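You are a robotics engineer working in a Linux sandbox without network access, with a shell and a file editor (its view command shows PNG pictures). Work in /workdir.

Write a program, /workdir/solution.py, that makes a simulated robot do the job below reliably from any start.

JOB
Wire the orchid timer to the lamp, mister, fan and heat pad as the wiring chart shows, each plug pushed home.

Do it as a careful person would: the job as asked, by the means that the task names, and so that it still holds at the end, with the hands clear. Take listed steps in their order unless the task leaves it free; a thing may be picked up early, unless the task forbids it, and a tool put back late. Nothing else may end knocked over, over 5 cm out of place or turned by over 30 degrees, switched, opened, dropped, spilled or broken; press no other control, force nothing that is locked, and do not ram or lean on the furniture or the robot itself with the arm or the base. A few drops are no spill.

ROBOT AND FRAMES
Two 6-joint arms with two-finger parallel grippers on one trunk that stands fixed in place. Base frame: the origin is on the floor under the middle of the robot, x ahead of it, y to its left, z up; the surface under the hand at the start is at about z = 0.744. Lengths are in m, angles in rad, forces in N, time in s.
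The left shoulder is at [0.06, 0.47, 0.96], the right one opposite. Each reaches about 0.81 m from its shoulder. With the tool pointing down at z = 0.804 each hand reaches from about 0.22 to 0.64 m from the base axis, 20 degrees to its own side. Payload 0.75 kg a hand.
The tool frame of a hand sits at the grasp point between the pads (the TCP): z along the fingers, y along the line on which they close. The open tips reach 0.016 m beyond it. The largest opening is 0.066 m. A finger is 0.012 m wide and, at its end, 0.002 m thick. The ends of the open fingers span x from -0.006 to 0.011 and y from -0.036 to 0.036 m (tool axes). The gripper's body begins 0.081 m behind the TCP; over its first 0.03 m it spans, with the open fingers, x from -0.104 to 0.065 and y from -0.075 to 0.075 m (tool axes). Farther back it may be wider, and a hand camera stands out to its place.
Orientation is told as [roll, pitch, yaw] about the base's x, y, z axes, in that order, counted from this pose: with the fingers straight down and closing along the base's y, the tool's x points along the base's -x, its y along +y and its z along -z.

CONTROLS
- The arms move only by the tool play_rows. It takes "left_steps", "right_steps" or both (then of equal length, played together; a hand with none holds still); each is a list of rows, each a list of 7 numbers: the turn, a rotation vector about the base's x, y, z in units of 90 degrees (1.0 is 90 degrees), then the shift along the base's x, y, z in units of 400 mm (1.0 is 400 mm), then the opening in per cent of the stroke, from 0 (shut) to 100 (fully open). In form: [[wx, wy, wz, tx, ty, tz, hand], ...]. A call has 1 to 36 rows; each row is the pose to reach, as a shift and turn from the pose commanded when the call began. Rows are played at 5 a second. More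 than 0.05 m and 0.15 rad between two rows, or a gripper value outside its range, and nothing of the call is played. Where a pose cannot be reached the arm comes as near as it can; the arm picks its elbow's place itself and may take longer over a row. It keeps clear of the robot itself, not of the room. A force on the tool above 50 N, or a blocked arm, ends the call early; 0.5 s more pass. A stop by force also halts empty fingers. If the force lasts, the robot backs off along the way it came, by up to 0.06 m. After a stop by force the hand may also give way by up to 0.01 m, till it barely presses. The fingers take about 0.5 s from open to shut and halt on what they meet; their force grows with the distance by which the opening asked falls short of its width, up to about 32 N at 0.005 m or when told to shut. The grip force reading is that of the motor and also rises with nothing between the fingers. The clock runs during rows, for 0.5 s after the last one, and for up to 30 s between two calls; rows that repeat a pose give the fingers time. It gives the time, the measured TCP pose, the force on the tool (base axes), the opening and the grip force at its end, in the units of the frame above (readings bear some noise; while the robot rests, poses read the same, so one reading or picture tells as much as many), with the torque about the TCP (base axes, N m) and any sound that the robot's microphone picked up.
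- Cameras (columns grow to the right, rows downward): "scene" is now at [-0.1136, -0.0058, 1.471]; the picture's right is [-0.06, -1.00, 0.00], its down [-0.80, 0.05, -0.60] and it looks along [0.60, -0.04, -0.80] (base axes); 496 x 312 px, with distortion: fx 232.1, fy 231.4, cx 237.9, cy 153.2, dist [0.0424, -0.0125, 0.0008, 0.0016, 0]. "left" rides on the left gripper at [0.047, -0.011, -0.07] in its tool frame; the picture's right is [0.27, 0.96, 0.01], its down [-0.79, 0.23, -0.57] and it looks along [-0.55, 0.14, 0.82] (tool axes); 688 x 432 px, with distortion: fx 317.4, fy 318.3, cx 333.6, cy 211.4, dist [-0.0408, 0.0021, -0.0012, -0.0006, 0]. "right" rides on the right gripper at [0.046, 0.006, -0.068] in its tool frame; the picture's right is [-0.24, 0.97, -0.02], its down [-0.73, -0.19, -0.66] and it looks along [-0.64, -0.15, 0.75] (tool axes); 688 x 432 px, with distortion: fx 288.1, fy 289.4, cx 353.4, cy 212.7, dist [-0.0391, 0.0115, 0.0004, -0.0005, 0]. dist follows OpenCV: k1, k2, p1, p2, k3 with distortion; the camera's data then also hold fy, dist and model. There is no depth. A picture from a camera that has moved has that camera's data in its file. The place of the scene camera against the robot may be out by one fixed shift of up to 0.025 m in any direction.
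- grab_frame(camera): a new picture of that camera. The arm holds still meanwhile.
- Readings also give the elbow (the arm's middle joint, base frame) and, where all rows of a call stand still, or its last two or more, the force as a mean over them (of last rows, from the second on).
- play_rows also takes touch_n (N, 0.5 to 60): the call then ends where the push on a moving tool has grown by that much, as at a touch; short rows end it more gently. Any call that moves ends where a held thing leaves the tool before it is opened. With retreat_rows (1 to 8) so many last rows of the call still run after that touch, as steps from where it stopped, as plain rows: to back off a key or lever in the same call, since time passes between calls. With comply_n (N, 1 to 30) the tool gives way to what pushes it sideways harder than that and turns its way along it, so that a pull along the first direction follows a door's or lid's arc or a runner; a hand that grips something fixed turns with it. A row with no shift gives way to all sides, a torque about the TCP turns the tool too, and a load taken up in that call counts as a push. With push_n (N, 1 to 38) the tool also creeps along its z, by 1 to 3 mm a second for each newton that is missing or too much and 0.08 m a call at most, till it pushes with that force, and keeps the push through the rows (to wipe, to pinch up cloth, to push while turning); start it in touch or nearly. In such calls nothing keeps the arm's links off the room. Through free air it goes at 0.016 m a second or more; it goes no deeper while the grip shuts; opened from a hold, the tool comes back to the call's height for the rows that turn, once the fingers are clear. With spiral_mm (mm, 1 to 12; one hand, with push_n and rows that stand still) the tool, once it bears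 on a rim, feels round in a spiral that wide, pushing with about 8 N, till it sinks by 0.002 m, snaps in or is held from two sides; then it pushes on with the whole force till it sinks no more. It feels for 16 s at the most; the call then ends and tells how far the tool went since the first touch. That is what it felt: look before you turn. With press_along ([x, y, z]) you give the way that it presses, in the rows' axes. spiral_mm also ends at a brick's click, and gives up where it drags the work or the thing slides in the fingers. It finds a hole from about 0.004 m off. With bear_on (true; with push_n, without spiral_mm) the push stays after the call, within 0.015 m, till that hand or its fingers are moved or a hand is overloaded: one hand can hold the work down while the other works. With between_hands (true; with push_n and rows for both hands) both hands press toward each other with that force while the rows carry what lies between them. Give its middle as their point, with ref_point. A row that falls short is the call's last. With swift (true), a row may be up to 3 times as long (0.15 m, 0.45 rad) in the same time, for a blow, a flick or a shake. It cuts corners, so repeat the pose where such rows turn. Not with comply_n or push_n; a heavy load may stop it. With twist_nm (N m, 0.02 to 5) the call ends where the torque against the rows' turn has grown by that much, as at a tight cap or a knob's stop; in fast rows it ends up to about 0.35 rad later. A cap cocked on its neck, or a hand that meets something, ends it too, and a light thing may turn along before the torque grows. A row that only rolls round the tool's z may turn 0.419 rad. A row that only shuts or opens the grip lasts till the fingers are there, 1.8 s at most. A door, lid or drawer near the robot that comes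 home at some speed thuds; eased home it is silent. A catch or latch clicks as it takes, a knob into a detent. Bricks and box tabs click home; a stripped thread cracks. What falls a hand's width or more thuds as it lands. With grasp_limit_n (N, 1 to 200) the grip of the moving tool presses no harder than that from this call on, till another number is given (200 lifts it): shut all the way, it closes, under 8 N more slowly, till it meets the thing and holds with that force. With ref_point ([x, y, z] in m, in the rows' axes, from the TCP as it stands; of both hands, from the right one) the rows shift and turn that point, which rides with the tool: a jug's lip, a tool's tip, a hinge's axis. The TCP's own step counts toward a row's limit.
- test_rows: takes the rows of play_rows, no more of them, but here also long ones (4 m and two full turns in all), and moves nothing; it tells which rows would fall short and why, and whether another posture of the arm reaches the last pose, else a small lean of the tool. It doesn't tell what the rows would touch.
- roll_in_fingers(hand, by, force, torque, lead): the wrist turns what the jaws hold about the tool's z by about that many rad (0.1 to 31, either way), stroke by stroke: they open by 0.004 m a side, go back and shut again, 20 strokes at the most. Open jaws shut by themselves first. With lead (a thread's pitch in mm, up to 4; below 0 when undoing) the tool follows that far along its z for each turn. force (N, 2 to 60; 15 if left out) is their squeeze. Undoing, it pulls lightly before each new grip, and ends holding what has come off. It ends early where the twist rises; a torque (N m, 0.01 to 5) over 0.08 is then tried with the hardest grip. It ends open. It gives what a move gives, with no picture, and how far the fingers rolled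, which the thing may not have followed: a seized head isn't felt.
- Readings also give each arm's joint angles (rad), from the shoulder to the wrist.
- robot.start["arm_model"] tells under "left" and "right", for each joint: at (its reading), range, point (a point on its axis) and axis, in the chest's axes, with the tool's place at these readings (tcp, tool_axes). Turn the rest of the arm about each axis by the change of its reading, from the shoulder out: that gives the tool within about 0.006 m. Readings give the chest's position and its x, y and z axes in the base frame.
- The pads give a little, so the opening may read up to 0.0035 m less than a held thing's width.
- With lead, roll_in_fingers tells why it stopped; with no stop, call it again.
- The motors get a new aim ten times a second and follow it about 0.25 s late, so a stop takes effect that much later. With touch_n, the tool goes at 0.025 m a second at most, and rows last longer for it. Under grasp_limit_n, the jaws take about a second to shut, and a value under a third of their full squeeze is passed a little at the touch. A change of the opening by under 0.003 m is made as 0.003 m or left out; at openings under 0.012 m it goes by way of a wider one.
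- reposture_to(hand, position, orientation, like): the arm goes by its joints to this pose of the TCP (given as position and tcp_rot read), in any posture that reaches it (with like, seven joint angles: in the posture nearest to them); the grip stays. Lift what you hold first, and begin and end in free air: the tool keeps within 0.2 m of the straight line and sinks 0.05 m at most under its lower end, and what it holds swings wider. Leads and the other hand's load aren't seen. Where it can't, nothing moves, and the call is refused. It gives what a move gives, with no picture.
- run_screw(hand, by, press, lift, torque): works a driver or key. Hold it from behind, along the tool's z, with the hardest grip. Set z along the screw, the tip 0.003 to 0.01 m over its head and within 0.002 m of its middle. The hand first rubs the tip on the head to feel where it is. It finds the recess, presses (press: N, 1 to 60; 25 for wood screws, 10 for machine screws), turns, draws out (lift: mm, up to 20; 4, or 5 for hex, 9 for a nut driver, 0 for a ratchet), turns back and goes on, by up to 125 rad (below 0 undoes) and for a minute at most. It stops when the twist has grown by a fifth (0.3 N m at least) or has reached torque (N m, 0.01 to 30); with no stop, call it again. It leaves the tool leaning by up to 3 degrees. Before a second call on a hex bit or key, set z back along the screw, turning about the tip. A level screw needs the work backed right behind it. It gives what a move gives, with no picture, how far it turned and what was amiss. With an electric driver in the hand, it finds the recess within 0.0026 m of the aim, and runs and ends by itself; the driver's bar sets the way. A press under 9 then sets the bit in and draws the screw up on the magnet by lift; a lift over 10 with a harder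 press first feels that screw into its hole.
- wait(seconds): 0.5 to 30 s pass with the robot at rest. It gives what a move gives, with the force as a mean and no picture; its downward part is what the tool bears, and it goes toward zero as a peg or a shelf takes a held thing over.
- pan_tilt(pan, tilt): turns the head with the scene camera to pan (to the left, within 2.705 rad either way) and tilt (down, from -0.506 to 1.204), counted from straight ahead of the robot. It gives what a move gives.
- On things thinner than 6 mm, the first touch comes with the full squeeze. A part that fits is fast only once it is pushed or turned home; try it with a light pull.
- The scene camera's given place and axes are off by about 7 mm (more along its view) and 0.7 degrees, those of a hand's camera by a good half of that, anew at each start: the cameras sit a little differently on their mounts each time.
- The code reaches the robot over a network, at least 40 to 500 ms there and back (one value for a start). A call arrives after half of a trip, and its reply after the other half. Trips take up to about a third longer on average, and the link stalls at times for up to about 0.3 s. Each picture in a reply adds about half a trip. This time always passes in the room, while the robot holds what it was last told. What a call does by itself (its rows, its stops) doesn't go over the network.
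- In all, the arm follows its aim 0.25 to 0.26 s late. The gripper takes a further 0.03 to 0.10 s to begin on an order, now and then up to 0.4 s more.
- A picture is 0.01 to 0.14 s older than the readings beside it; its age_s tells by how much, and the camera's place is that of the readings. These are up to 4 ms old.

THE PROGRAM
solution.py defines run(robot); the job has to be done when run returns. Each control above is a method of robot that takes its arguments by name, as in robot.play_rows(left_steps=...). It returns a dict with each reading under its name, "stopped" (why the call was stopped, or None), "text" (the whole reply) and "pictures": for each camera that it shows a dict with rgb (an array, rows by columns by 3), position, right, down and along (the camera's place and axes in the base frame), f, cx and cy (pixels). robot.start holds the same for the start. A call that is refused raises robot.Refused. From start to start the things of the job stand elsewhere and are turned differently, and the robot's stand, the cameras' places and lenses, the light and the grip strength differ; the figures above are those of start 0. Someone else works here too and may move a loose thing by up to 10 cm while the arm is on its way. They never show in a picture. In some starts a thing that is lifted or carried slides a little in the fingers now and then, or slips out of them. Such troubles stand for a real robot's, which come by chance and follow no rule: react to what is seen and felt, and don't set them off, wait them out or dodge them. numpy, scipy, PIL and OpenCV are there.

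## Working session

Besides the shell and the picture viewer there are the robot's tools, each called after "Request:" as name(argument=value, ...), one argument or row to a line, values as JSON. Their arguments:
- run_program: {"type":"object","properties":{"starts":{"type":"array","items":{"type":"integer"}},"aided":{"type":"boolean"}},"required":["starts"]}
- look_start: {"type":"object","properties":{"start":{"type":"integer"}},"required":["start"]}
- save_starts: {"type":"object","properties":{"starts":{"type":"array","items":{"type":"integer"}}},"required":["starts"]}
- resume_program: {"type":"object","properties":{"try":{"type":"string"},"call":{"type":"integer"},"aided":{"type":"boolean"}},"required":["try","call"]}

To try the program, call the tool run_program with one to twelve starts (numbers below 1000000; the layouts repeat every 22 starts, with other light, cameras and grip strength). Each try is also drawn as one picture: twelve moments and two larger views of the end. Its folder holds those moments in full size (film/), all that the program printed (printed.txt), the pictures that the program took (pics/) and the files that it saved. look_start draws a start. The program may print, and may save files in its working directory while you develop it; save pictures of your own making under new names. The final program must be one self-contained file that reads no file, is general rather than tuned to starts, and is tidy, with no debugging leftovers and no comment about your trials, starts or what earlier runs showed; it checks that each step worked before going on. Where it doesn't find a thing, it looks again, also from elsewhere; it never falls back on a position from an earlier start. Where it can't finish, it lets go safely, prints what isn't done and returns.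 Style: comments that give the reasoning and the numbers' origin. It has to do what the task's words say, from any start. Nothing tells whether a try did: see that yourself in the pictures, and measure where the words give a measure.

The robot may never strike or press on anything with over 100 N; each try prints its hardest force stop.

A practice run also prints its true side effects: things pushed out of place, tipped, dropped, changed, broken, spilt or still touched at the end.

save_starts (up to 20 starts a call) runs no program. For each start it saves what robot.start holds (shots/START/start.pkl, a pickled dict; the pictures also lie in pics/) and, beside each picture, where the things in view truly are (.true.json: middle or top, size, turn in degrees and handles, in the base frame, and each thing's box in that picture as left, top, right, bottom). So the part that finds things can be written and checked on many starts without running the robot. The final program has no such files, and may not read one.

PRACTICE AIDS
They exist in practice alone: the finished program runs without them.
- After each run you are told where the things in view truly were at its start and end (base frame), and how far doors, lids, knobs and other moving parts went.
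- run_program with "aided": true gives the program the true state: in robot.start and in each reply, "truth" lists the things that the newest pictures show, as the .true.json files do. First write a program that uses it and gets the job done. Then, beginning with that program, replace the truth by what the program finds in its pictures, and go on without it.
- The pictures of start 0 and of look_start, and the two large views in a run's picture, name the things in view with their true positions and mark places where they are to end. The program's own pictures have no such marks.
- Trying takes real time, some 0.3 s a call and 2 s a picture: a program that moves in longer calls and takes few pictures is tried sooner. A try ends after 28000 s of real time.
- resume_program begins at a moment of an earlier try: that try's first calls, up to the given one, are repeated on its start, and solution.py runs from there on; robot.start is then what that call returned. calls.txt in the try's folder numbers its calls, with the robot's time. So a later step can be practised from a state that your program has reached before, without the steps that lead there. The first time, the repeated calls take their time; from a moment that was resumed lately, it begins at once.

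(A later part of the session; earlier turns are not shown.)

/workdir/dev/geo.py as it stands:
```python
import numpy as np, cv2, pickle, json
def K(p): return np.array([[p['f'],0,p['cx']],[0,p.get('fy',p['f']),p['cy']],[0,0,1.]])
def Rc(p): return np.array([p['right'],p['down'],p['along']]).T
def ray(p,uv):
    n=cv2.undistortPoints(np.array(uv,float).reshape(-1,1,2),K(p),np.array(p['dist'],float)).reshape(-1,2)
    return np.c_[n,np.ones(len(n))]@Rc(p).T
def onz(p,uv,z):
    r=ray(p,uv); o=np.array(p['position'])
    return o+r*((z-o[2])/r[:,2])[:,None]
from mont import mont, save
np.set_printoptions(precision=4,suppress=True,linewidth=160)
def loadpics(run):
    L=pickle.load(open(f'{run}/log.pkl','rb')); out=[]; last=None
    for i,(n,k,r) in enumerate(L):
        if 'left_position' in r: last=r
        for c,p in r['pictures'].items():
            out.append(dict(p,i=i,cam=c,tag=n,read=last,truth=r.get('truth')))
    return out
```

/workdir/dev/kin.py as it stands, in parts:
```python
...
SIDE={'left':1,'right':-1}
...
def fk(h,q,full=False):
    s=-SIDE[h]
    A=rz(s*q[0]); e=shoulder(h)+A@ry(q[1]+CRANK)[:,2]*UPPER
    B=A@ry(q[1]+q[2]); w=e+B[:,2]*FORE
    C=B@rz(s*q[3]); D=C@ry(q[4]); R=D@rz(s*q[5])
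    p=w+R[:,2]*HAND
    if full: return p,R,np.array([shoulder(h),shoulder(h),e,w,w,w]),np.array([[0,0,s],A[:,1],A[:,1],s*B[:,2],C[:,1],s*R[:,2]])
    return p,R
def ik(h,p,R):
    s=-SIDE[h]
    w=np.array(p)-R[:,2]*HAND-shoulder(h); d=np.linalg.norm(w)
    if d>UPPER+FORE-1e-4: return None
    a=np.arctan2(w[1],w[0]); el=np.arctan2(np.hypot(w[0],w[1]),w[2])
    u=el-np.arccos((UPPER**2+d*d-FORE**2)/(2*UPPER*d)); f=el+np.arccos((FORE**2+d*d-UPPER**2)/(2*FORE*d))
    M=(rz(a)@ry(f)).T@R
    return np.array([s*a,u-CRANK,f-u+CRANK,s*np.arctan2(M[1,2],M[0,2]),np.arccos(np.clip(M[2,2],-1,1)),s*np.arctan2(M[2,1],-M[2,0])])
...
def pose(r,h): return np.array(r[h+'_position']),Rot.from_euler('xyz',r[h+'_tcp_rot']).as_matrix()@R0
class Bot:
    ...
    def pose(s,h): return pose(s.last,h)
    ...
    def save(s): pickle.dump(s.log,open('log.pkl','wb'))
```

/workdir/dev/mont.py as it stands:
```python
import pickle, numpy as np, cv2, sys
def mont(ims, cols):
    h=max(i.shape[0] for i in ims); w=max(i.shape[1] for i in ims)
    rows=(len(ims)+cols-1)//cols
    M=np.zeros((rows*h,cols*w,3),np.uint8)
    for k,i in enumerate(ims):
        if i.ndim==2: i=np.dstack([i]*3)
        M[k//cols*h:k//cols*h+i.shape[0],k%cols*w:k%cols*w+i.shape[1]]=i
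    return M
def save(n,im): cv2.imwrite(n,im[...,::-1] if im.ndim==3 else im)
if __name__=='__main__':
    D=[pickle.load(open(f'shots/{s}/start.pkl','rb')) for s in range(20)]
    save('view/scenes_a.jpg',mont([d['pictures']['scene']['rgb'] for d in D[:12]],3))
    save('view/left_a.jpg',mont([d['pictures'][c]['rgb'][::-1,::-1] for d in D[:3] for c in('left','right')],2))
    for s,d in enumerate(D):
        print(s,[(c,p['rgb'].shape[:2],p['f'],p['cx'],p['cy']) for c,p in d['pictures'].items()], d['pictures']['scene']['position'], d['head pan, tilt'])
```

```bash
cd /workdir && cat > dev/fiterr.py <<'E'
import sys; sys.path.insert(0,'dev')
from geo import *
from kin import *
from scipy.optimize import least_squares
np.set_printoptions(precision=2,suppress=True,linewidth=160)
run=sys.argv[1]
P=[p for p in loadpics(run) if p['cam']!='scene']; B=pickle.load(open(run+'/ba.pkl','rb'))
N=len(P)
Q=[ik(p['cam'],*pose(p['read'],p['cam'])) for p in P]
M=[]
for p in P:
    t,R=pose(p['read'],p['cam']); M.append((R.T@(p['position']-t),R.T@Rot.from_matrix(Rc(p)).as_matrix()))
def tau(h,q):
    p,R,pts,ax=fk(h,q,True); e,w=pts[2],pts[3]
    ms=[(1,.8,pts[0]*.3+e*.7),(2,1.1,(e+w)/2),(4,.5,w+R[:,2]*.05),(5,.55,w+R[:,2]*.11-R[:,0]*.015)]
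    return np.array([sum(m*np.cross(c-pts[j],[0,0,-9.81])@ax[j] for k,m,c in ms if k>=j) for j in range(6)])
TAU=np.array([tau(p['cam'],q) for p,q in zip(P,Q)])
DIR=np.array([np.clip((Q[i]-Q[i-1])/.03,-1,1) if i>2 and P[i-1]['cam']==P[i]['cam'] else np.zeros(6) for i in range(N)])
ok=(B['e']<1); ci,pi,ob=B['ci'][ok],B['pi'][ok],B['ob'][ok]
cnt=np.bincount(ci)
use=[i for i in range(3,N) if cnt[i]>=50]
def model(x,i):
    h=P[i]['cam']; a=x[7:].reshape(2,-1,6)[int(h=='right')]
    p,R=fk(h,Q[i]+a[1]+a[2]*TAU[i]+a[3]*np.tanh(TAU[i]/.05)+a[4]*DIR[i])
    p=p+R@a[0,:3]; R=R@Rot.from_rotvec(a[0,3:]).as_matrix()
    return p+R@M[i][0],R@M[i][1]
def res(x):
    G=Rot.from_rotvec(x[3:6]).as_matrix(); o=np.array([.45,-.1,.8]); out=[]
    for i in use:
        c,R=model(x,i); out.append(np.r_[(G@(B['C'][i]-o)*(1+x[6])+o+x[:3]-c)*1e3,Rot.from_matrix(G@B['R'][i]@R.T).as_rotvec()*300])
    return np.array(out)
for sel in ([0],[0,1],[0,1,2],[0,1,2,3],[0,1,2,4],[0,1,2,3,4]):
    m=np.zeros((2,5,6),bool); m[:,sel]=1; m=np.r_[np.ones(7,bool),m.ravel()]
    def f(z):
        x=np.zeros(67); x[m]=z; return np.r_[res(x).ravel(),z/.03]
    s=least_squares(f,np.zeros(m.sum()),loss='soft_l1',max_nfev=12); x=np.zeros(67); x[m]=s.x
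    print(sel,1.48*np.median(abs(res(x)),0),x[:7]*1e3)
    if len(sel) in(1,5): print(x[7:].reshape(2,5,6)[:,sel]*1e3)
pickle.dump(x[:7],open(run+'/gauge.pkl','wb'))
print(TAU.min(0),TAU.max(0))
E
python3 dev/fiterr.py runs/005_start0 > /tmp/a & python3 dev/fiterr.py runs/005_start22; wait; cat /tmp/a
```

```text
[0] [2.27 2.55 3.15 3.47 3.43 2.4 ] [ 18.14   4.97 -13.27  -7.85  -5.89  -3.59  96.69]
[[[  4.66   6.87  -3.32 -46.58  -9.37  93.04]]

 [[ -3.51   8.36  -6.53   5.14  10.56  -5.8 ]]]
[0, 1] [3.19 0.84 0.38 0.42 0.45 0.57] [ 14.75  10.25 -19.86  21.13  -1.51 -15.07 112.18]
[0, 1, 2] [4.04 9.09 2.82 1.66 2.09 1.97] [ 0.07 10.58 -8.3  -6.15  1.66  3.29 28.53]
[0, 1, 2, 3] [ 4.09 10.04  3.35  1.31  2.43  1.48] [-0.25  9.81 -8.19 -6.55  1.45  4.17 23.3 ]
[0, 1, 2, 4] [0.43 0.97 0.56 0.36 0.52 0.4 ] [ 17.42   7.29 -21.54  24.16  -2.86 -19.01 123.77]
[0, 1, 2, 3, 4] [0.4  1.05 0.79 0.4  0.46 0.59] [ 17.24   7.22 -21.95  21.25  -2.47 -17.79 121.34]
[[[  4.16   2.39  -6.26 -12.75  -5.6   47.28]
  [  5.99   3.62  -4.92 -26.64  38.38 -47.28]
  [  0.    -0.57   2.47  -1.57  -3.52  -0.44]
  [  0.     3.62  -4.92  -1.83   1.21  -8.43]
  [  0.75   0.12   0.4   -0.28   0.39   0.39]]

 [[ -3.44   0.82  -2.25   3.31  -3.81   3.23]
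  [  8.11  -2.94  -2.72  30.09  -6.92   3.23]
  [ -0.     0.22   3.03   1.36  -2.21   0.4 ]
  [  0.    -2.94  -2.72   2.07  -0.85   7.3 ]
  [  0.06   0.36   0.14  -0.23  -0.42  -1.42]]]
[ 0.    2.98  3.48 -0.29 -0.31 -0.03] [ 0.   11.44  5.06  0.48  0.47  0.03]
[0] [1.58 1.11 0.65 1.27 3.92 2.63] [ 0.2   2.47 -4.47  8.55 -2.77 -9.6  25.74]
[[[  7.55   4.2    0.04 -50.66   0.66 115.74]]

 [[  1.67   1.22  -3.5  -19.53   9.71   8.65]]]
[0, 1] [0.39 0.38 0.56 0.29 0.24 0.52] [ -1.36   6.56  -3.42  16.66  -0.77 -12.27  25.19]
[0, 1, 2] [2.01 3.4  1.44 1.74 2.22 1.69] [-5.72  6.22 -7.83 -9.83  1.25  8.5  10.68]
[0, 1, 2, 3] [1.99 3.13 1.25 1.27 2.08 1.9 ] [-5.43  6.33 -6.92 -7.4   0.3   7.88 10.94]
[0, 1, 2, 4] [1.53 2.51 1.08 1.58 2.19 2.34] [-5.3   6.16 -7.88 -9.52  0.82  8.94 10.54]
[0, 1, 2, 3, 4] [1.47 2.69 1.22 1.04 1.7  2.4 ] [-4.84  6.55 -7.52 -8.4  -0.18  8.45 10.59]
[[[  2.27  -1.9    0.64  -5.03  -6.17  28.  ]
  [ 19.57   3.04   2.56 -18.07   1.11 -28.01]
  [ -0.    -1.71   9.5   -3.37  -0.15  -0.04]
  [  0.     3.04   2.56 -11.13  -0.18  -0.79]
  [  5.56  -0.9   -0.57   5.71  -1.33   1.01]]

 [[ -0.52   1.53  -1.98  -2.08   4.14  -3.51]
  [ 10.13   0.05  -1.17  10.12  -0.92  -3.52]
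  [  0.     1.69  -1.03   0.72  -0.42   0.1 ]
  [  0.     0.05  -1.17   3.43  -1.42   1.84]
  [ -0.17  -1.96  -1.34  -0.43  -0.92  -0.51]]]
[ 0.    2.99  3.47 -0.29 -0.31 -0.03] [ 0.   11.44  5.05  0.47  0.47  0.03]
```

```bash
cd /workdir && sed -i "s/s=least_squares(f,np.zeros(m.sum()),loss='soft_l1',max_nfev=12)/s=least_squares(f,np.zeros(m.sum()),method='lm')/; s/for sel in (.*/for sel in ([0,1],[0,1,2,3,4],[0,1,2,3],[0,1,2]):/; s/in(1,5)/in(3,5)/; s/cnt\[i\]>=50/cnt[i]>=70/" dev/fiterr.py; python3 dev/fiterr.py runs/005_start0 > /tmp/a & python3 dev/fiterr.py runs/005_start22; wait; cat /tmp/a
python3 -c "
import sys; sys.path.insert(0,'dev')
from geo import *
P=[p for p in loadpics('runs/005_start0') if p['cam']!='scene']
B=pickle.load(open('runs/005_start0/ba.pkl','rb')); cnt=np.bincount(B['ci'][B['e']<1])
ims=[]
for i,p in enumerate(P):
    if cnt[i]<75: continue
    im=cv2.resize(p['rgb'][::-1,::-1],None,fx=.4,fy=.4,interpolation=cv2.INTER_AREA); cv2.putText(im,str(i),(3,18),0,.7,(255,0,0),2); ims.append(im)
save('view/a.jpg',mont(ims,6))
"
```

```text
[0, 1] [0.21 0.34 0.33 0.17 0.23 0.15] [ 18.46   7.64 -17.86  24.68  -7.76 -21.26 116.04]
[0, 1, 2, 3, 4] [0.21 0.32 0.35 0.19 0.26 0.16] [ 18.44   7.32 -17.45  23.83  -8.08 -21.37 116.25]
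[[[  3.9    1.19  -7.31  -3.94  -6.57  48.68]
  [  5.57   2.71  -5.39 -39.13  52.52 -48.68]
  [  0.    -0.07   0.31  -1.24  -0.15  -0.12]
  [  0.     2.71  -5.39   0.38   0.2   -0.83]
  [  0.01   0.1   -0.06  -0.06  -0.05   0.02]]

 [[ -1.03   1.98  -3.3    2.47  -4.15   2.1 ]
  [  1.03  -2.87   6.25  29.56  -8.96   2.1 ]
  [  0.     0.19  -1.94  -1.28  -0.58  -0.03]
  [  0.    -2.87   6.25   0.5    0.54   1.19]
  [  0.04   0.07  -0.34   0.07  -0.23  -0.26]]]
[0, 1, 2, 3] [0.21 0.31 0.35 0.19 0.22 0.13] [ 18.55   7.47 -17.49  24.01  -8.17 -21.23 116.26]
[0, 1, 2] [0.2  0.32 0.35 0.16 0.22 0.16] [ 18.55   7.51 -17.43  24.15  -8.25 -21.25 116.3 ]
[[[  3.93   1.2   -7.32  -3.97  -6.5   48.67]
  [  5.42   4.45  -9.75 -39.55  52.77 -48.67]
  [  0.     0.02   0.09   0.24   0.5   -5.25]]

 [[ -0.99   2.07  -3.28   2.38  -3.84   2.11]
  [  0.93  -5.53   9.74  29.85  -9.18   2.11]
  [  0.     0.18  -1.32  -1.85  -0.2    3.67]]]
[ 0.    2.98  3.48 -0.29 -0.31 -0.03] [ 0.   11.44  5.06  0.48  0.47  0.03]
[0, 1] [0.35 0.26 0.3  0.16 0.16 0.17] [ -0.85   4.57  -3.56  16.04  -2.37 -14.29  23.94]
[0, 1, 2, 3, 4] [0.31 0.3  0.27 0.15 0.18 0.19] [ -0.61   4.57  -3.95  16.11  -2.11 -14.53  24.21]
[[[  7.72  -4.17  -1.3    1.35   0.78  53.64]
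  [  3.19   2.95  -0.16 -37.95  52.55 -53.64]
  [  0.     0.02  -2.19  -6.41   1.39  -0.26]
  [  0.     2.95  -0.16   1.12   0.08  -2.78]
  [  0.32  -0.12  -0.07   0.     0.25   0.48]]

 [[  0.28  -1.    -2.55  -3.58  -0.97  -0.49]
  [ -1.01  -0.25   1.39  31.    -8.78  -0.49]
  [  0.    -0.28  -0.22   1.11  -1.06  -0.08]
  [  0.    -0.25   1.39  -0.39  -0.09  -0.04]
  [ -0.05   0.42  -0.02  -0.1    0.07   0.04]]]
[0, 1, 2, 3] [0.35 0.3  0.29 0.17 0.14 0.12] [ -0.34   4.7   -3.46  16.16  -2.91 -14.41  24.28]
[0, 1, 2] [0.38 0.27 0.31 0.21 0.11 0.11] [ -0.43   4.72  -3.33  16.42  -2.71 -14.46  24.34]
[[[  7.75  -4.26  -1.43   1.65   1.26  53.64]
  [  3.27   4.45  -1.86 -38.91  53.8  -53.64]
  [  0.     0.09  -1.93  -3.88   1.06  -8.21]]

 [[  0.23  -0.94  -2.68  -3.51  -0.68  -0.37]
  [ -0.87  -2.17   2.79  30.66  -8.43  -0.37]
  [  0.    -0.16  -0.3   -1.09  -1.99   0.32]]]
[ 0.    2.99  3.47 -0.29 -0.31 -0.03] [ 0.   11.44  5.05  0.47  0.47  0.03]
```

View /workdir/view/a.jpg

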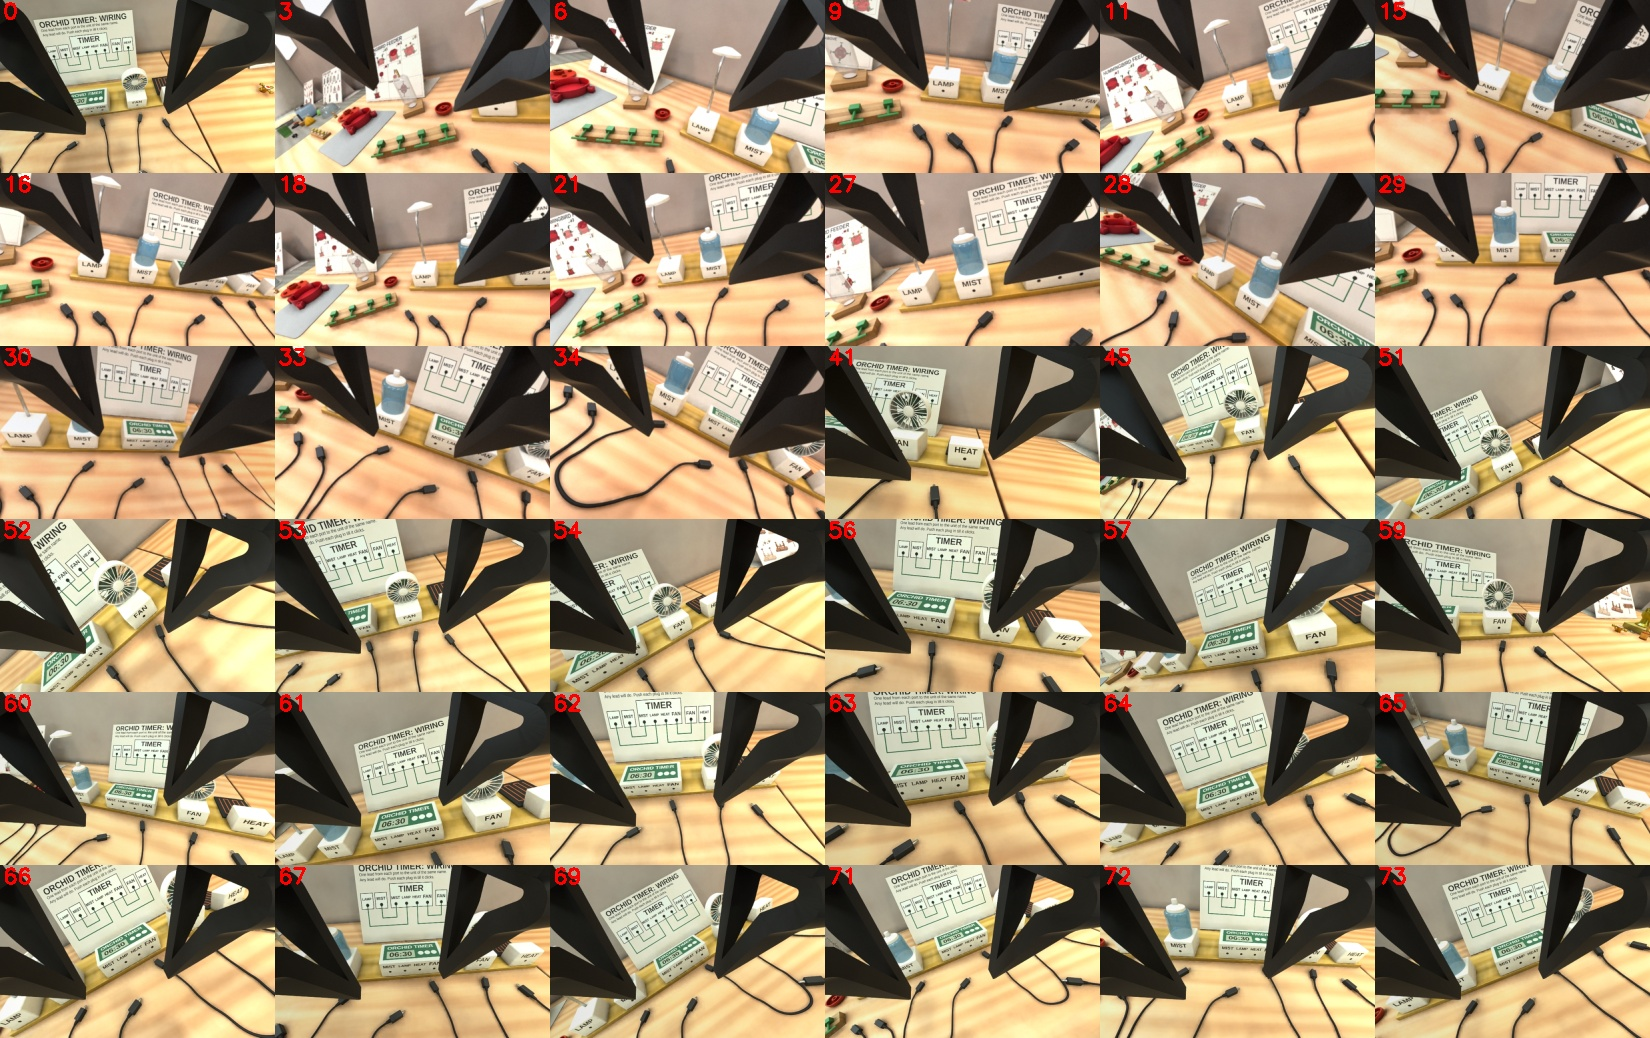

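```bash
cd /workdir && cat >> dev/geo.py <<'E'
from scipy.spatial.transform import Rotation as Rot
def truepics(run,mincnt=60):
    P=[p for p in loadpics(run) if p['cam']!='scene']; B=pickle.load(open(run+'/ba.pkl','rb')); x=pickle.load(open(run+'/gauge.pkl','rb'))
    cnt=np.bincount(B['ci'][B['e']<1]); G=Rot.from_rotvec(x[3:6]).as_matrix(); o=np.array([.45,-.1,.8]); out={}
    for i,p in enumerate(P):
        if cnt[i]<mincnt: continue
        R=G@B['R'][i]; out[i]=dict(p,position=G@(B['C'][i]-o)*(1+x[6])+o+x[:3],right=R[:,0],down=R[:,1],along=R[:,2])
    return out
def proj(p,X):
    X=np.asarray(X,float); Y=(X-p['position'])@Rc(p); x,y=Y[...,0]/Y[...,2],Y[...,1]/Y[...,2]; k1,k2,p1,p2,_=p['dist']; r=x*x+y*y; g=1+k1*r+k2*r*r
    return np.stack([p['f']*(x*g+2*p1*x*y+p2*(r+2*x*x))+p['cx'],p['fy']*(y*g+p1*(r+2*y*y)+2*p2*x*y)+p['cy']],-1)
def ortho(p,o,u,v,w,h):
    g=np.mgrid[:h,:w]; uv=proj(p,np.array(o)+g[1][...,None]*np.array(u)+g[0][...,None]*np.array(v)).astype(np.float32)
    return cv2.remap(p['rgb'],uv[...,0],uv[...,1],cv2.INTER_CUBIC)
def triang(obs):
    A=np.zeros((3,3));b=np.zeros(3)
    for p,uv in obs:
        d=ray(p,uv)[0]; d/=np.linalg.norm(d); M=np.eye(3)-np.outer(d,d); A+=M; b+=M@p['position']
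    return np.linalg.solve(A,b)
E
cat > dev/holes0.py <<'E'
import sys; sys.path.insert(0,'dev')
from geo import *
def blobs(p):
    g=cv2.cvtColor(p['rgb'],cv2.COLOR_RGB2GRAY).astype(np.float32); bg=cv2.morphologyEx(g,cv2.MORPH_CLOSE,np.ones((19,19)))
    d=1-g/np.maximum(bg,1); n,l,st,c=cv2.connectedComponentsWithStats(((d>.3)&(bg>120)).astype(np.uint8))
    return np.array([c[i] for i in range(1,n) if 6<st[i,4]<200 and st[i,4]>.6*st[i,2]*st[i,3] and .5<st[i,2]/st[i,3]<2])
for run in('runs/005_start22','runs/005_start0'):
    P=truepics(run); Bl={i:blobs(p) for i,p in P.items()}
    H=[]
    for y0,y1 in[(.17,.23),(.03,.09),(-.1,-.05),(-.13,-.1),(-.17,-.135),(-.21,-.17),(-.35,-.29),(-.49,-.43)]:
        x0=.535+.085*(y0+.1)
        G=np.mgrid[x0-.02:x0+.02:.0015,y0:y1:.0015,.755:.775:.0015].reshape(3,-1).T; sc=np.zeros(len(G))
        from scipy.spatial import cKDTree
        for i,p in P.items(): sc+=np.exp(-cKDTree(Bl[i]).query(np.clip(proj(p,G),-1e4,1e4))[0]**2/4)
        X=G[sc.argmax()]
        for it in range(2):
            obs=[]
            for i,p in P.items():
                d=np.linalg.norm(Bl[i]-proj(p,X),axis=1)
                if d.min()<2: obs.append((p,Bl[i][d.argmin()]))
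            X=triang(obs)
        H.append(X); print(X,len(obs),np.median([np.linalg.norm(proj(p,X)-uv) for p,uv in obs]))
    H=np.array(H); o=H[2:6].mean(0); u=H[0]-H[7]; u/=np.linalg.norm(u); f=np.cross(u,[0,0,1]); f/=np.linalg.norm(f); z=np.cross(f,u)
    print((H-o)@np.array([f,u,z]).T*1e3,o,u)
pickle.dump((o,f,u,z),open('dev/board0.pkl','wb'))
def med(o_,a,b,w,h,near):
    ims=np.array([ortho(p,o_,a,b,w,h) for p in P.values()],np.float32); ims[ims.max(3)<45]=np.nan
    return np.nan_to_num(np.nanmedian(ims,0)).astype(np.uint8)
s=.0005
A=med(o+u*.38+z*.04,-u*s,-z*s,1520,140,0); B=med(o+u*.38+z*.24+f*.03,-u*s,-z*s,1520,500,0); C=med(o+u*.38+z*.028+f*.1,-u*s,-f*s,1520,240,0); D=med(o+u*.38-z*.013+f*.14,-u*s,-f*s,1520,340,0)
M=np.vstack([A,B,C,D]); M[::20,::20]=(255,0,0); save('view/a.png',M)
E
python3 dev/holes0.py 2>&1 | grep -v -i warn
```

```text
  g=np.mgrid[:h,:w]; uv=proj(p,np.array(o)+g[1][...,None]*np.array(u)+g[0][...,None]*np.array(v)).astype(np.float32)
[0.5404 0.1896 0.7805] 27 0.12794327960376076
[0.5249 0.0558 0.7805] 27 0.2615394526662921
[ 0.5121 -0.0707  0.7806] 27 0.1973724485109666
[ 0.5082 -0.109   0.7807] 26 0.22260523162943036
[ 0.5044 -0.1471  0.7806] 25 0.17970613063234178
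[ 0.5006 -0.1852  0.7806] 24 0.1693924494148106
[ 0.4876 -0.3119  0.7807] 15 0.19156399965610074
[ 0.475  -0.446   0.7812] 8 0.27230738198362636
[[   1.3861  319.4327    0.2348]
 [  -0.3773  184.7216    0.0711]
 [  -0.115    57.5752    0.0274]
 [  -0.0709   19.1       0.0955]
 [   0.0008  -19.1854   -0.0163]
 [   0.1851  -57.4899   -0.1066]
 [   0.1815 -184.7998   -0.0805]
 [   1.3861 -319.5004    0.2348]] [ 0.5063 -0.128   0.7806] [ 0.1024  0.9947 -0.001 ]
[0.5418 0.1911 0.7806] 20 0.22924064363550944
[0.5262 0.0567 0.7805] 19 0.1882791355632925
[ 0.5136 -0.0703  0.7803] 25 0.1630525525515722
[ 0.5096 -0.1085  0.7804] 27 0.14413793440188377
[ 0.5058 -0.1468  0.7803] 24 0.11234704235909504
[ 0.5018 -0.185   0.7803] 21 0.15092676237911992
[ 0.4891 -0.3119  0.7801] 18 0.19353523964941632
[ 0.4768 -0.4467  0.7799] 8 0.19095324103747507
[[   1.6414  320.5977   -0.1348]
 [  -0.2589  185.2602   -0.0442]
 [   0.0341   57.6574   -0.0855]
 [  -0.0281   19.2243    0.0286]
 [   0.0042  -19.1985    0.0092]
 [  -0.0102  -57.6832    0.0477]
 [   0.1493 -185.1924   -0.0807]
 [   1.6414 -320.5167   -0.1348]] [ 0.5077 -0.1277  0.7804] [0.1014 0.9948 0.0011]
```

View /workdir/view/a.png

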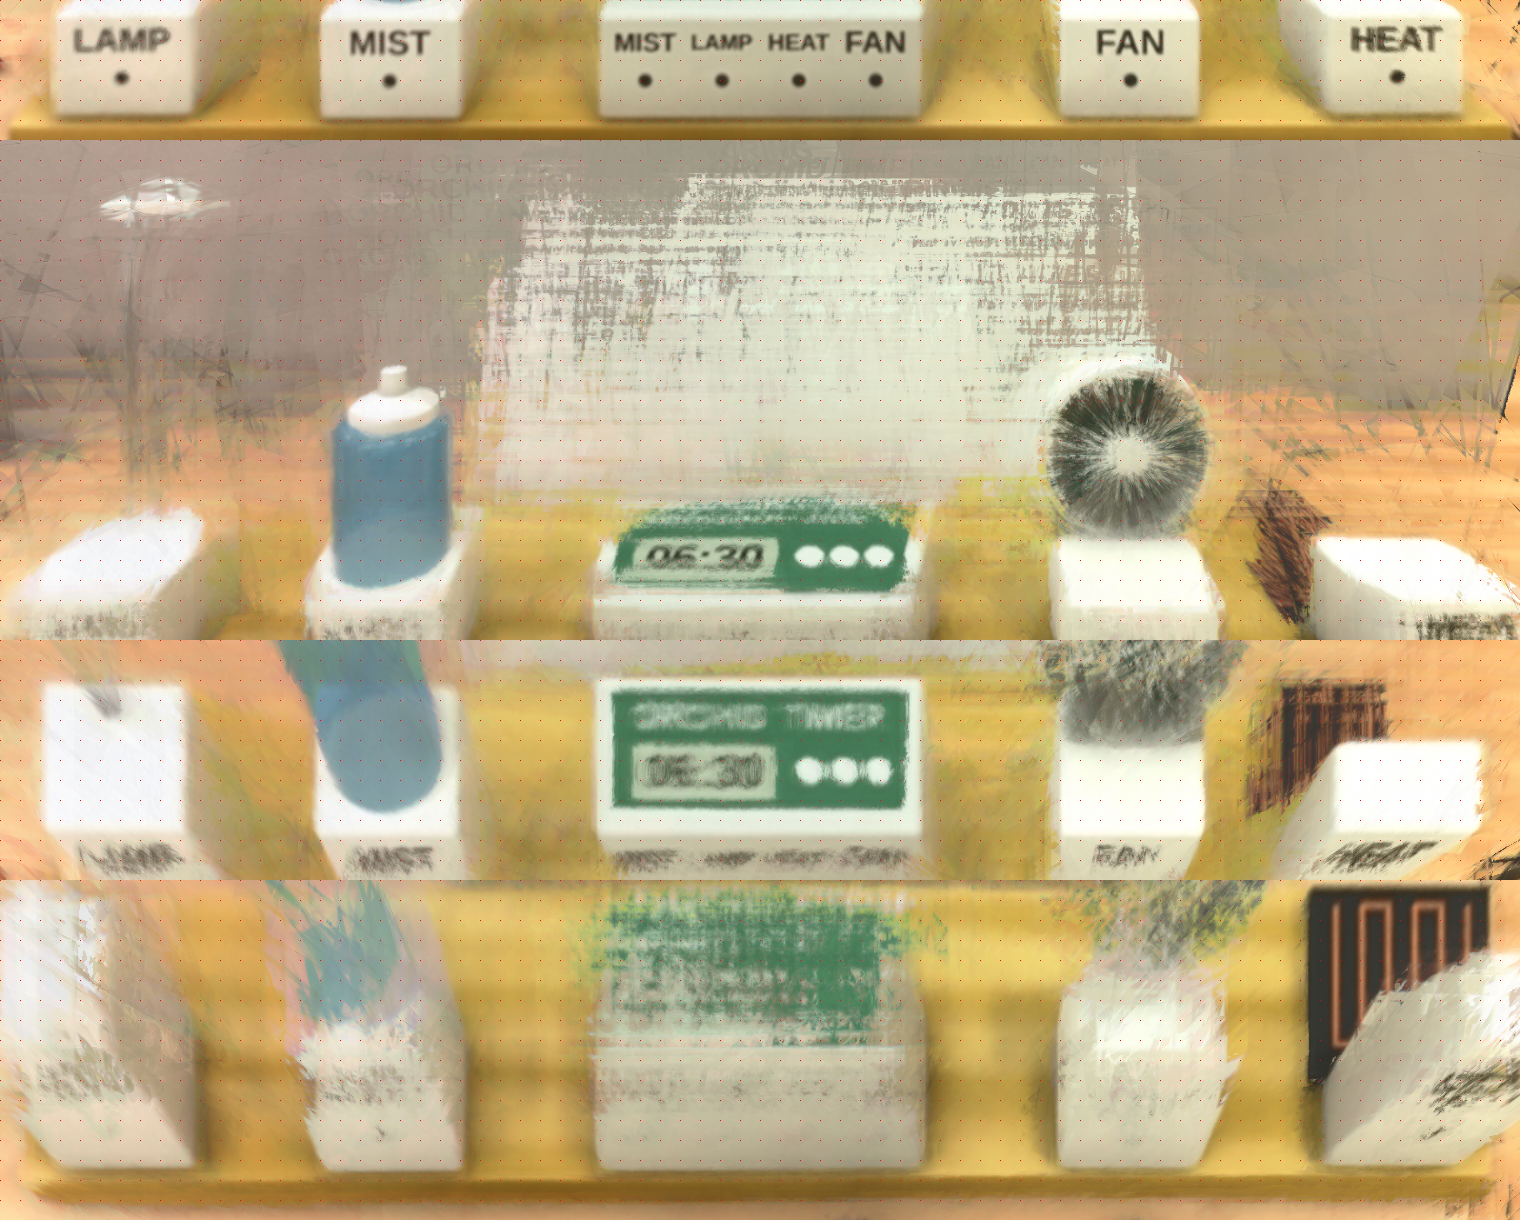

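```bash
cd /workdir && cat > dev/m3.py <<'E'
import sys; sys.path.insert(0,'dev')
from geo import *
P=truepics('runs/005_start0',25); o,f,u,z=pickle.load(open('dev/board0.pkl','rb'))
def W(a,b,c): return o+np.outer(a,f)+np.outer(b,u)+np.outer(c,z)
t=np.linspace(0,2*np.pi,30); c,s=np.cos(t),np.sin(t); e=0*t
curves=[W(.018+.036*c,.32+.036*s,e+.205),W(.045+.029*c,.185+.029*s,e+.092),W(.045+.006*c,.185+.006*s,e+.12),W(e+.045,-.185+.042*s,.073+.042*c),W([.06,.06],[.32,.32],[.031,.18]),W([-.01,-.01],[.37,-.37],[-.018]*2),W([-.01,-.01],[.37,-.37],[-.032]*2)]
ims=[]
for i in(6,18,21,28,60,45):
    p=P[i]; im=p['rgb'].copy()
    for cv in curves:
        if len(cv)==2: cv=np.linspace(cv[0],cv[1],60)
        for q in proj(p,cv):
            if 0<=q[0]<687 and 0<=q[1]<431: im[int(q[1]+.5),int(q[0]+.5)]=(255,0,0)
    ims.append(im[::-1,::-1][:360,100:600])
pl=[t for t in P[6]['truth'] if t['name']=='barrel plug']
o2=[]
for t,i in[(pl[3],33),(pl[3],27),(pl[7],41),(pl[4],63),(pl[5],63)]:
    a=np.radians(t['yaw']-90); d=np.array([np.cos(a),np.sin(a),0]); n=np.array([-d[1],d[0],0]); cc=np.array(t['centre'])+[0,0,.004]
    im=ortho(P[i],cc-d*.0375+n*.025,d*.00025,-n*.00025,300,200); im[::20,::20]=(255,0,0); o2.append(im)
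save('view/a.png',np.vstack([mont(ims,3),mont(o2,5)]))
for t in pl:
    X=np.array(t['centre'])+[0,0,.003]; obs=[]
    for i,p in P.items():
        dist=np.linalg.norm(X-p['position']); k=int(300*.009/dist)|1
        m=cv2.morphologyEx((p['rgb'].max(2)<110).astype(np.uint8),cv2.MORPH_OPEN,cv2.getStructuringElement(2,(k,k)))
        n,l,st,cen=cv2.connectedComponentsWithStats(m); d=np.linalg.norm(cen[1:]-proj(p,X),axis=1)
        if d.min()<300*.008/dist: obs.append((p,cen[1+d.argmin()]))
    if len(obs)>3: print(len(obs),triang(obs)-t['centre'])
E
python3 dev/m3.py
```

```text
6 [-0.0032  0.0038 -0.    ]
10 [-0.0013  0.0058 -0.001 ]
10 [-0.0022  0.0061  0.    ]
26 [-0.0013  0.0049  0.0004]
22 [-0.0003  0.0051 -0.0001]
24 [-0.0006  0.0037  0.0003]
```

View /workdir/view/a.png

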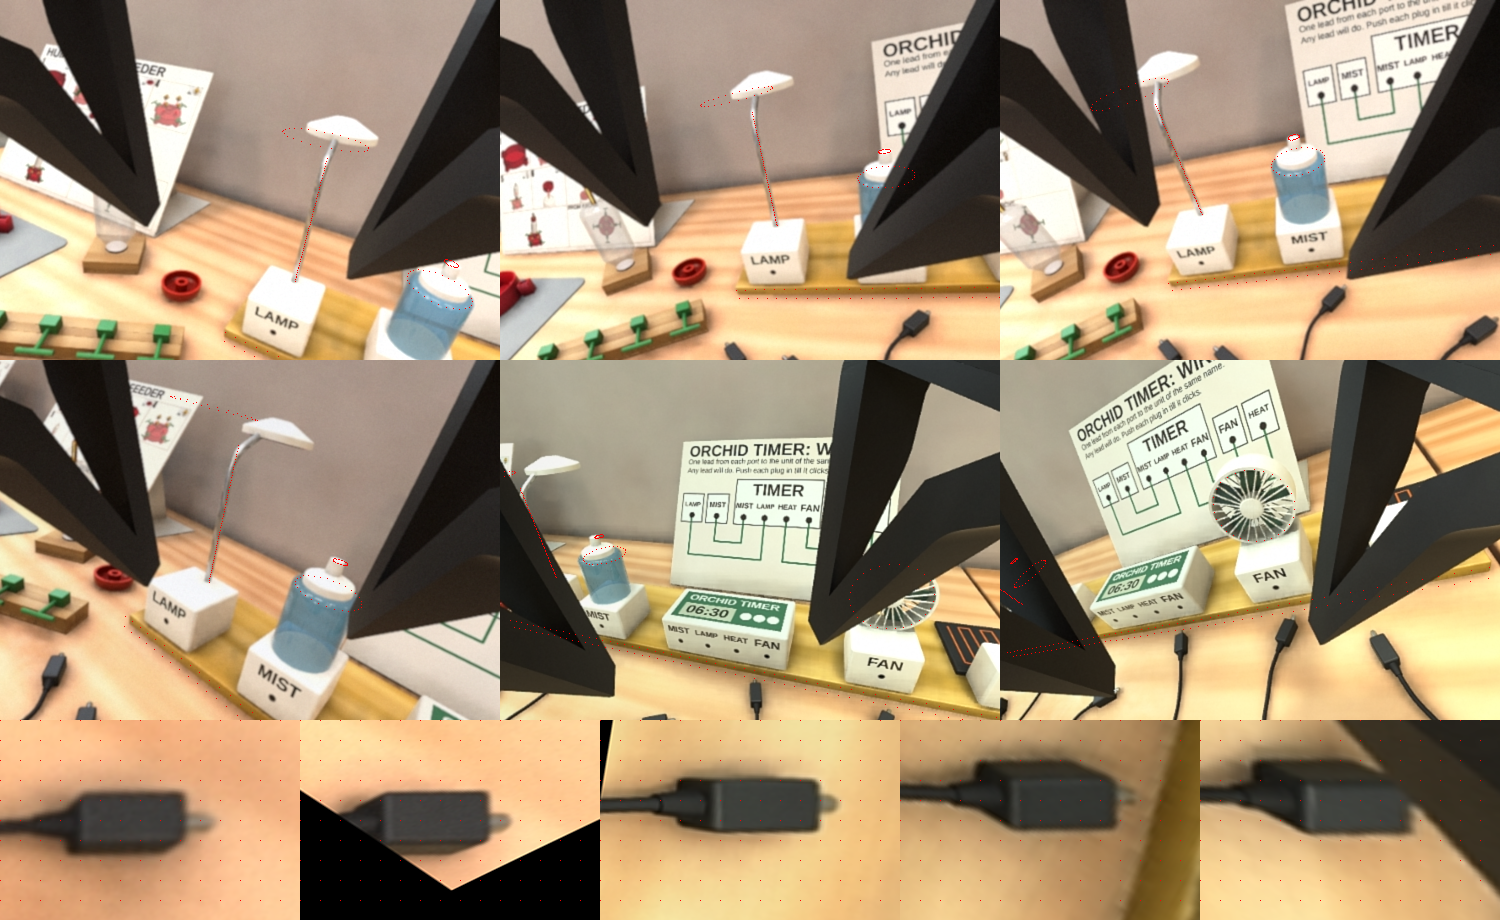

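```bash
cd /workdir
cat > dev/m4.py <<'E'
import sys,os; sys.path.insert(0,'dev')
from geo import *
from kin import *
ims=[]
for s in(0,1,3,7,8,13):
    d=pickle.load(open(f'shots/{s}/start.pkl','rb'))
    for h in SIDE:
        t,R=pose(d,h); p=d['pictures'][h]
        for sg in(1,-1):
            uv=proj(p,t+R@[0,sg*.033,.012]); im=cv2.getRectSubPix(p['rgb'],(80,80),tuple(uv.round()+.5))
            im=((im/255.)**.6*255).astype(np.uint8)
            ims.append(cv2.resize(im,None,fx=2.5,fy=2.5,interpolation=cv2.INTER_CUBIC)[::-1,::-1])
save('view/a.jpg',mont(ims,8))
E
python3 dev/m4.py
```

```text
(no output)
```

View /workdir/view/a.jpg

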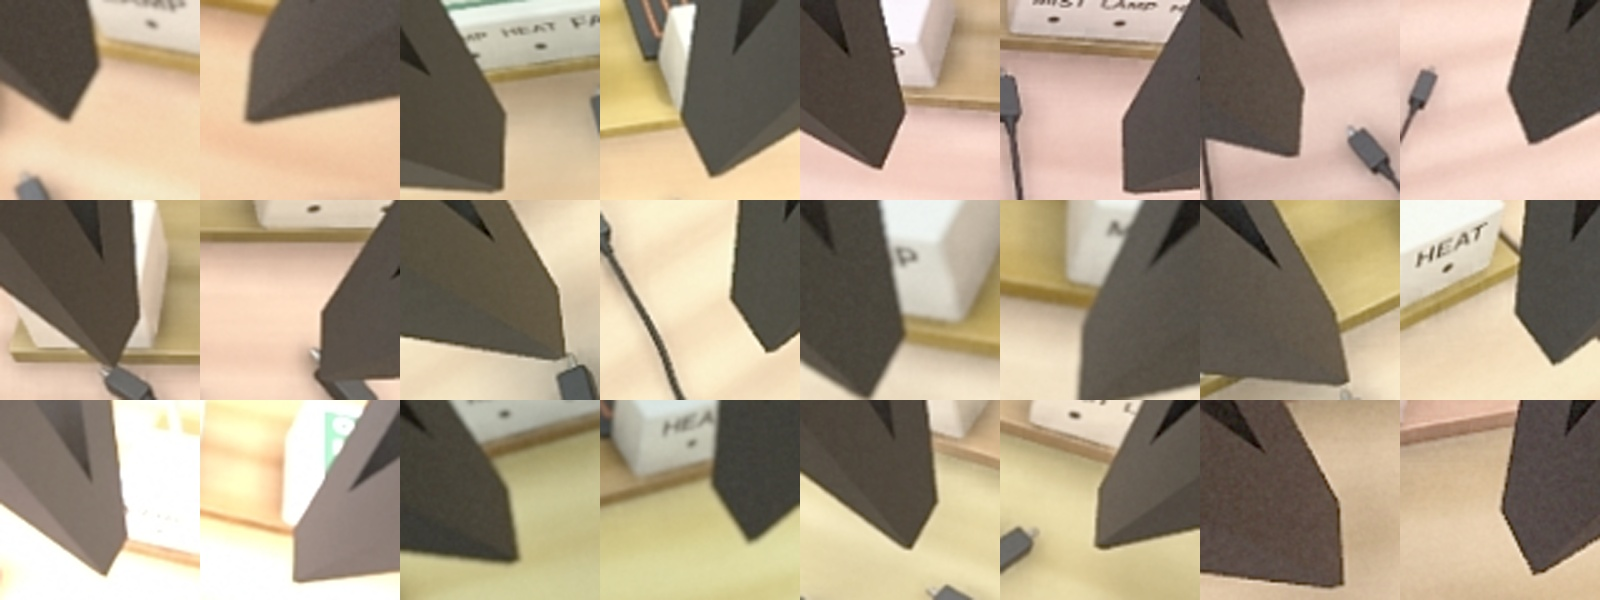

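```bash
cd /workdir && cat > dev/fing.py <<'E'
import sys,os; sys.path.insert(0,'dev')
from geo import *
from kin import *
from scipy.optimize import least_squares
from scipy.ndimage import map_coordinates
def toolcam(p,read,h):
    t,R=pose(read,h); return dict(p,position=R.T@(p['position']-t),right=R.T@p['right'],down=R.T@p['down'],along=R.T@p['along'])
def corners(p,w):
    g=p['rgb'].mean(2).astype(np.float32); out=[]
    for sg in(1,-1):
        uv=proj(p,[0,sg*w/2,.012]); pa=cv2.getRectSubPix(g,(70,70),tuple(uv)); lo,hi=np.percentile(pa,[12,70])
        big=cv2.resize(g,None,fx=4,fy=4,interpolation=cv2.INTER_LINEAR)
        cs,_=cv2.findContours((big<(lo+hi)/2).astype(np.uint8),cv2.RETR_EXTERNAL,cv2.CHAIN_APPROX_NONE)
        cs=[(c[:,0]+.5)/4-.5 for c in cs if len(c)>1500]; c=min(cs,key=lambda c:np.linalg.norm(c-uv,axis=1).min())
        dirn=proj(p,[.02,sg*(w/2-.008),.02])-uv; d=np.linalg.norm(c-uv,axis=1); i=np.argmax(c@dirn-1e6*(d>45)); c=np.roll(c,400-i,0)[:800]
        c=c[np.linalg.norm(c-c[400],axis=1)<75]
        v=cv2.approxPolyDP(c.astype(np.float32),2.2,False)[:,0]
        if len(v)!=4: return None
        if np.linalg.norm(v[1]-v[0])<np.linalg.norm(v[3]-v[2]): v=v[::-1]
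        L=[]
        for a,b in zip(v,v[1:]):
            t=(c-a)@(b-a)/((b-a)@(b-a)); e=np.linalg.norm(a+np.outer(t,b-a)-c,axis=1); q=c[(t>.15)&(t<.85)&(e<3)]
            m=q.mean(0); n=np.linalg.svd(q-m,full_matrices=False)[2][1]; L.append(np.r_[n,-n@m])
        A=np.cross(L[0],L[1]);B=np.cross(L[1],L[2]); out.append([v[0],A[:2]/A[2],B[:2]/B[2],v[3]])
    return np.array(out)
def solve(p,c,w):
    r=[[ray(p,c[s,k])[0] for k in range(4)] for s in(0,1)]; o=[]
    for k in(1,2):
        t=np.linalg.lstsq(np.c_[r[0][k],-r[1][k]],[0,w,0],rcond=None)[0]; o+=list(p['position']+(r[0][k]*t[0]+r[1][k]*t[1])/2)
    return np.array(o)*1e3
if __name__=='__main__':
    for p in loadpics('runs/004_start0'):
        if p['cam']=='scene': continue
        w=p['read'][p['cam']+'_width']; q=toolcam(p,p['read'],p['cam']); c=corners(q,w) if w>.01 else None
        if c is not None: print(p['cam'],w,solve(q,c,w).round(1))
    D=[]
    for s in os.listdir('shots'):
        d=pickle.load(open(f'shots/{s}/start.pkl','rb'))
        for h in SIDE:
            q=toolcam(d['pictures'][h],d,h); c=corners(q,.066)
            if c is not None: D.append((q,c,solve(q,c,.066)))
    A=np.array([d[2] for d in D]); print(len(A),np.median(A,0),A.std(0),np.median(A[:,3:]-A[:,:3],0),(A[:,3:]-A[:,:3]).std(0),A.min(0),A.max(0))
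    N=[[],[]]
    for q,c,_ in D:
        for s,sg in enumerate((1,-1)):
            r=ray(q,c[s])*[1,sg,1]
            for k,(a,b) in enumerate([(0,1),(2,3)]): n=np.cross(r[a],r[b]); N[k].append(n/np.linalg.norm(n))
    for n in N: U,S,V=np.linalg.svd(n); print(S,V[2]/-V[2,2])
E
python3 dev/fing.py
```

```text
1 [10.8735  0.3005 17.1123 -0.6069  0.6574 17.3252] [0. 0. 0. 0. 0. 0.] [-11.4804   0.3568   0.2128] [0. 0. 0.] [10.8735  0.3005 17.1123 -0.6069  0.6574 17.3252] [10.8735  0.3005 17.1123 -0.6069  0.6574 17.3252]
[1.4108 0.0987] [ 0.2256  0.3837 -1.    ]
[1.2061 0.7385] [ 0.6837 -0.5793 -1.    ]
```

```bash
cd /workdir && sed -i 's/if len(v)!=4: return None/if len(v)!=4: print(v.round().tolist()) if os.environ.get("V") else 0; return None/' dev/fing.py && V=1 python3 dev/fing.py | head -5
```

```text
[[549.0, 99.0], [474.0, 95.0], [472.0, 126.0], [477.0, 138.0], [420.0, 147.0]]
[[543.0, 184.0], [520.0, 186.0], [513.0, 190.0], [471.0, 199.0], [466.0, 218.0], [440.0, 205.0], [426.0, 232.0], [433.0, 260.0]]
[[503.0, 245.0], [444.0, 205.0], [440.0, 205.0], [430.0, 218.0], [366.0, 213.0]]
[[479.0, 229.0], [445.0, 207.0], [454.0, 197.0], [453.0, 181.0], [448.0, 174.0], [438.0, 171.0], [411.0, 173.0], [400.0, 182.0], [402.0, 202.0], [415.0, 207.0], [437.0, 207.0], [433.0, 218.0]]
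[[505.0, 199.0], [518.0, 197.0], [517.0, 183.0], [512.0, 184.0], [513.0, 177.0], [497.0, 177.0], [489.0, 183.0], [488.0, 195.0], [470.0, 195.0], [439.0, 205.0], [428.0, 227.0], [432.0, 260.0]]Exception ignored on flushing sys.stdout:
BrokenPipeError: [Errno 32] Broken pipe
```

```bash
cd /workdir && sed -i "s/g=p\['rgb'\].mean(2)/g=p['rgb'].max(2)/; s/(big<(lo+hi)\/2)/(big<lo+(hi-lo)*.42)/" dev/fing.py && python3 dev/fing.py
```

```text
12 [ 8.2507 -1.461  17.8786 -0.634  -1.4889 18.5886] [3.7824 1.8063 3.4608 3.6395 1.7179 3.2121] [-10.1585   0.0312   0.2052] [3.0117 0.9352 1.8454] [ 3.0654 -3.0221 10.6522 -7.2782 -3.5263 10.8658] [15.3409  2.4378 21.782   5.1432  2.3437 22.8085]
[4.6537 1.5027 0.2916] [ 0.5341 -0.4746 -1.    ]
[4.8578 0.6319 0.049 ] [-0.329   0.0826 -1.    ]
```

```bash
cd /workdir && V=1 python3 dev/fing.py | tail -30 | head -12
```

```text
[[539.0, 170.0], [464.0, 162.0], [465.0, 188.0], [482.0, 218.0], [438.0, 228.0]]
[[492.0, 101.0], [459.0, 115.0], [418.0, 114.0], [423.0, 141.0], [447.0, 183.0]]
[[544.0, 185.0], [471.0, 200.0], [467.0, 219.0], [440.0, 205.0], [428.0, 227.0], [433.0, 259.0]]
[[278.0, 221.0], [273.0, 213.0], [279.0, 171.0], [267.0, 147.0], [221.0, 172.0], [196.0, 124.0]]
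[[489.0, 214.0], [476.0, 206.0], [477.0, 190.0], [473.0, 191.0], [471.0, 204.0], [421.0, 182.0], [411.0, 208.0], [424.0, 256.0]]
[[480.0, 141.0], [406.0, 128.0], [399.0, 136.0], [405.0, 137.0], [405.0, 150.0], [399.0, 150.0], [407.0, 153.0], [395.0, 152.0], [410.0, 160.0], [420.0, 185.0]]
[[444.0, 235.0], [387.0, 187.0], [376.0, 203.0], [373.0, 214.0], [313.0, 199.0]]
[[487.0, 164.0], [443.0, 154.0], [413.0, 153.0], [416.0, 178.0], [440.0, 223.0]]
[[489.0, 245.0], [470.0, 232.0], [469.0, 227.0], [464.0, 227.0], [427.0, 203.0], [417.0, 221.0], [427.0, 278.0]]
[[238.0, 206.0], [255.0, 215.0], [254.0, 217.0], [262.0, 217.0], [266.0, 213.0], [257.0, 214.0], [263.0, 207.0], [262.0, 203.0], [245.0, 194.0], [231.0, 193.0], [215.0, 183.0], [169.0, 127.0]]
[[249.0, 198.0], [257.0, 187.0], [268.0, 188.0], [260.0, 183.0], [265.0, 160.0], [272.0, 160.0], [275.0, 156.0], [275.0, 141.0], [271.0, 130.0], [276.0, 51.0]]
[[370.0, 56.0], [406.0, 106.0], [409.0, 136.0], [412.0, 141.0], [420.0, 140.0], [422.0, 159.0], [435.0, 190.0]]
```

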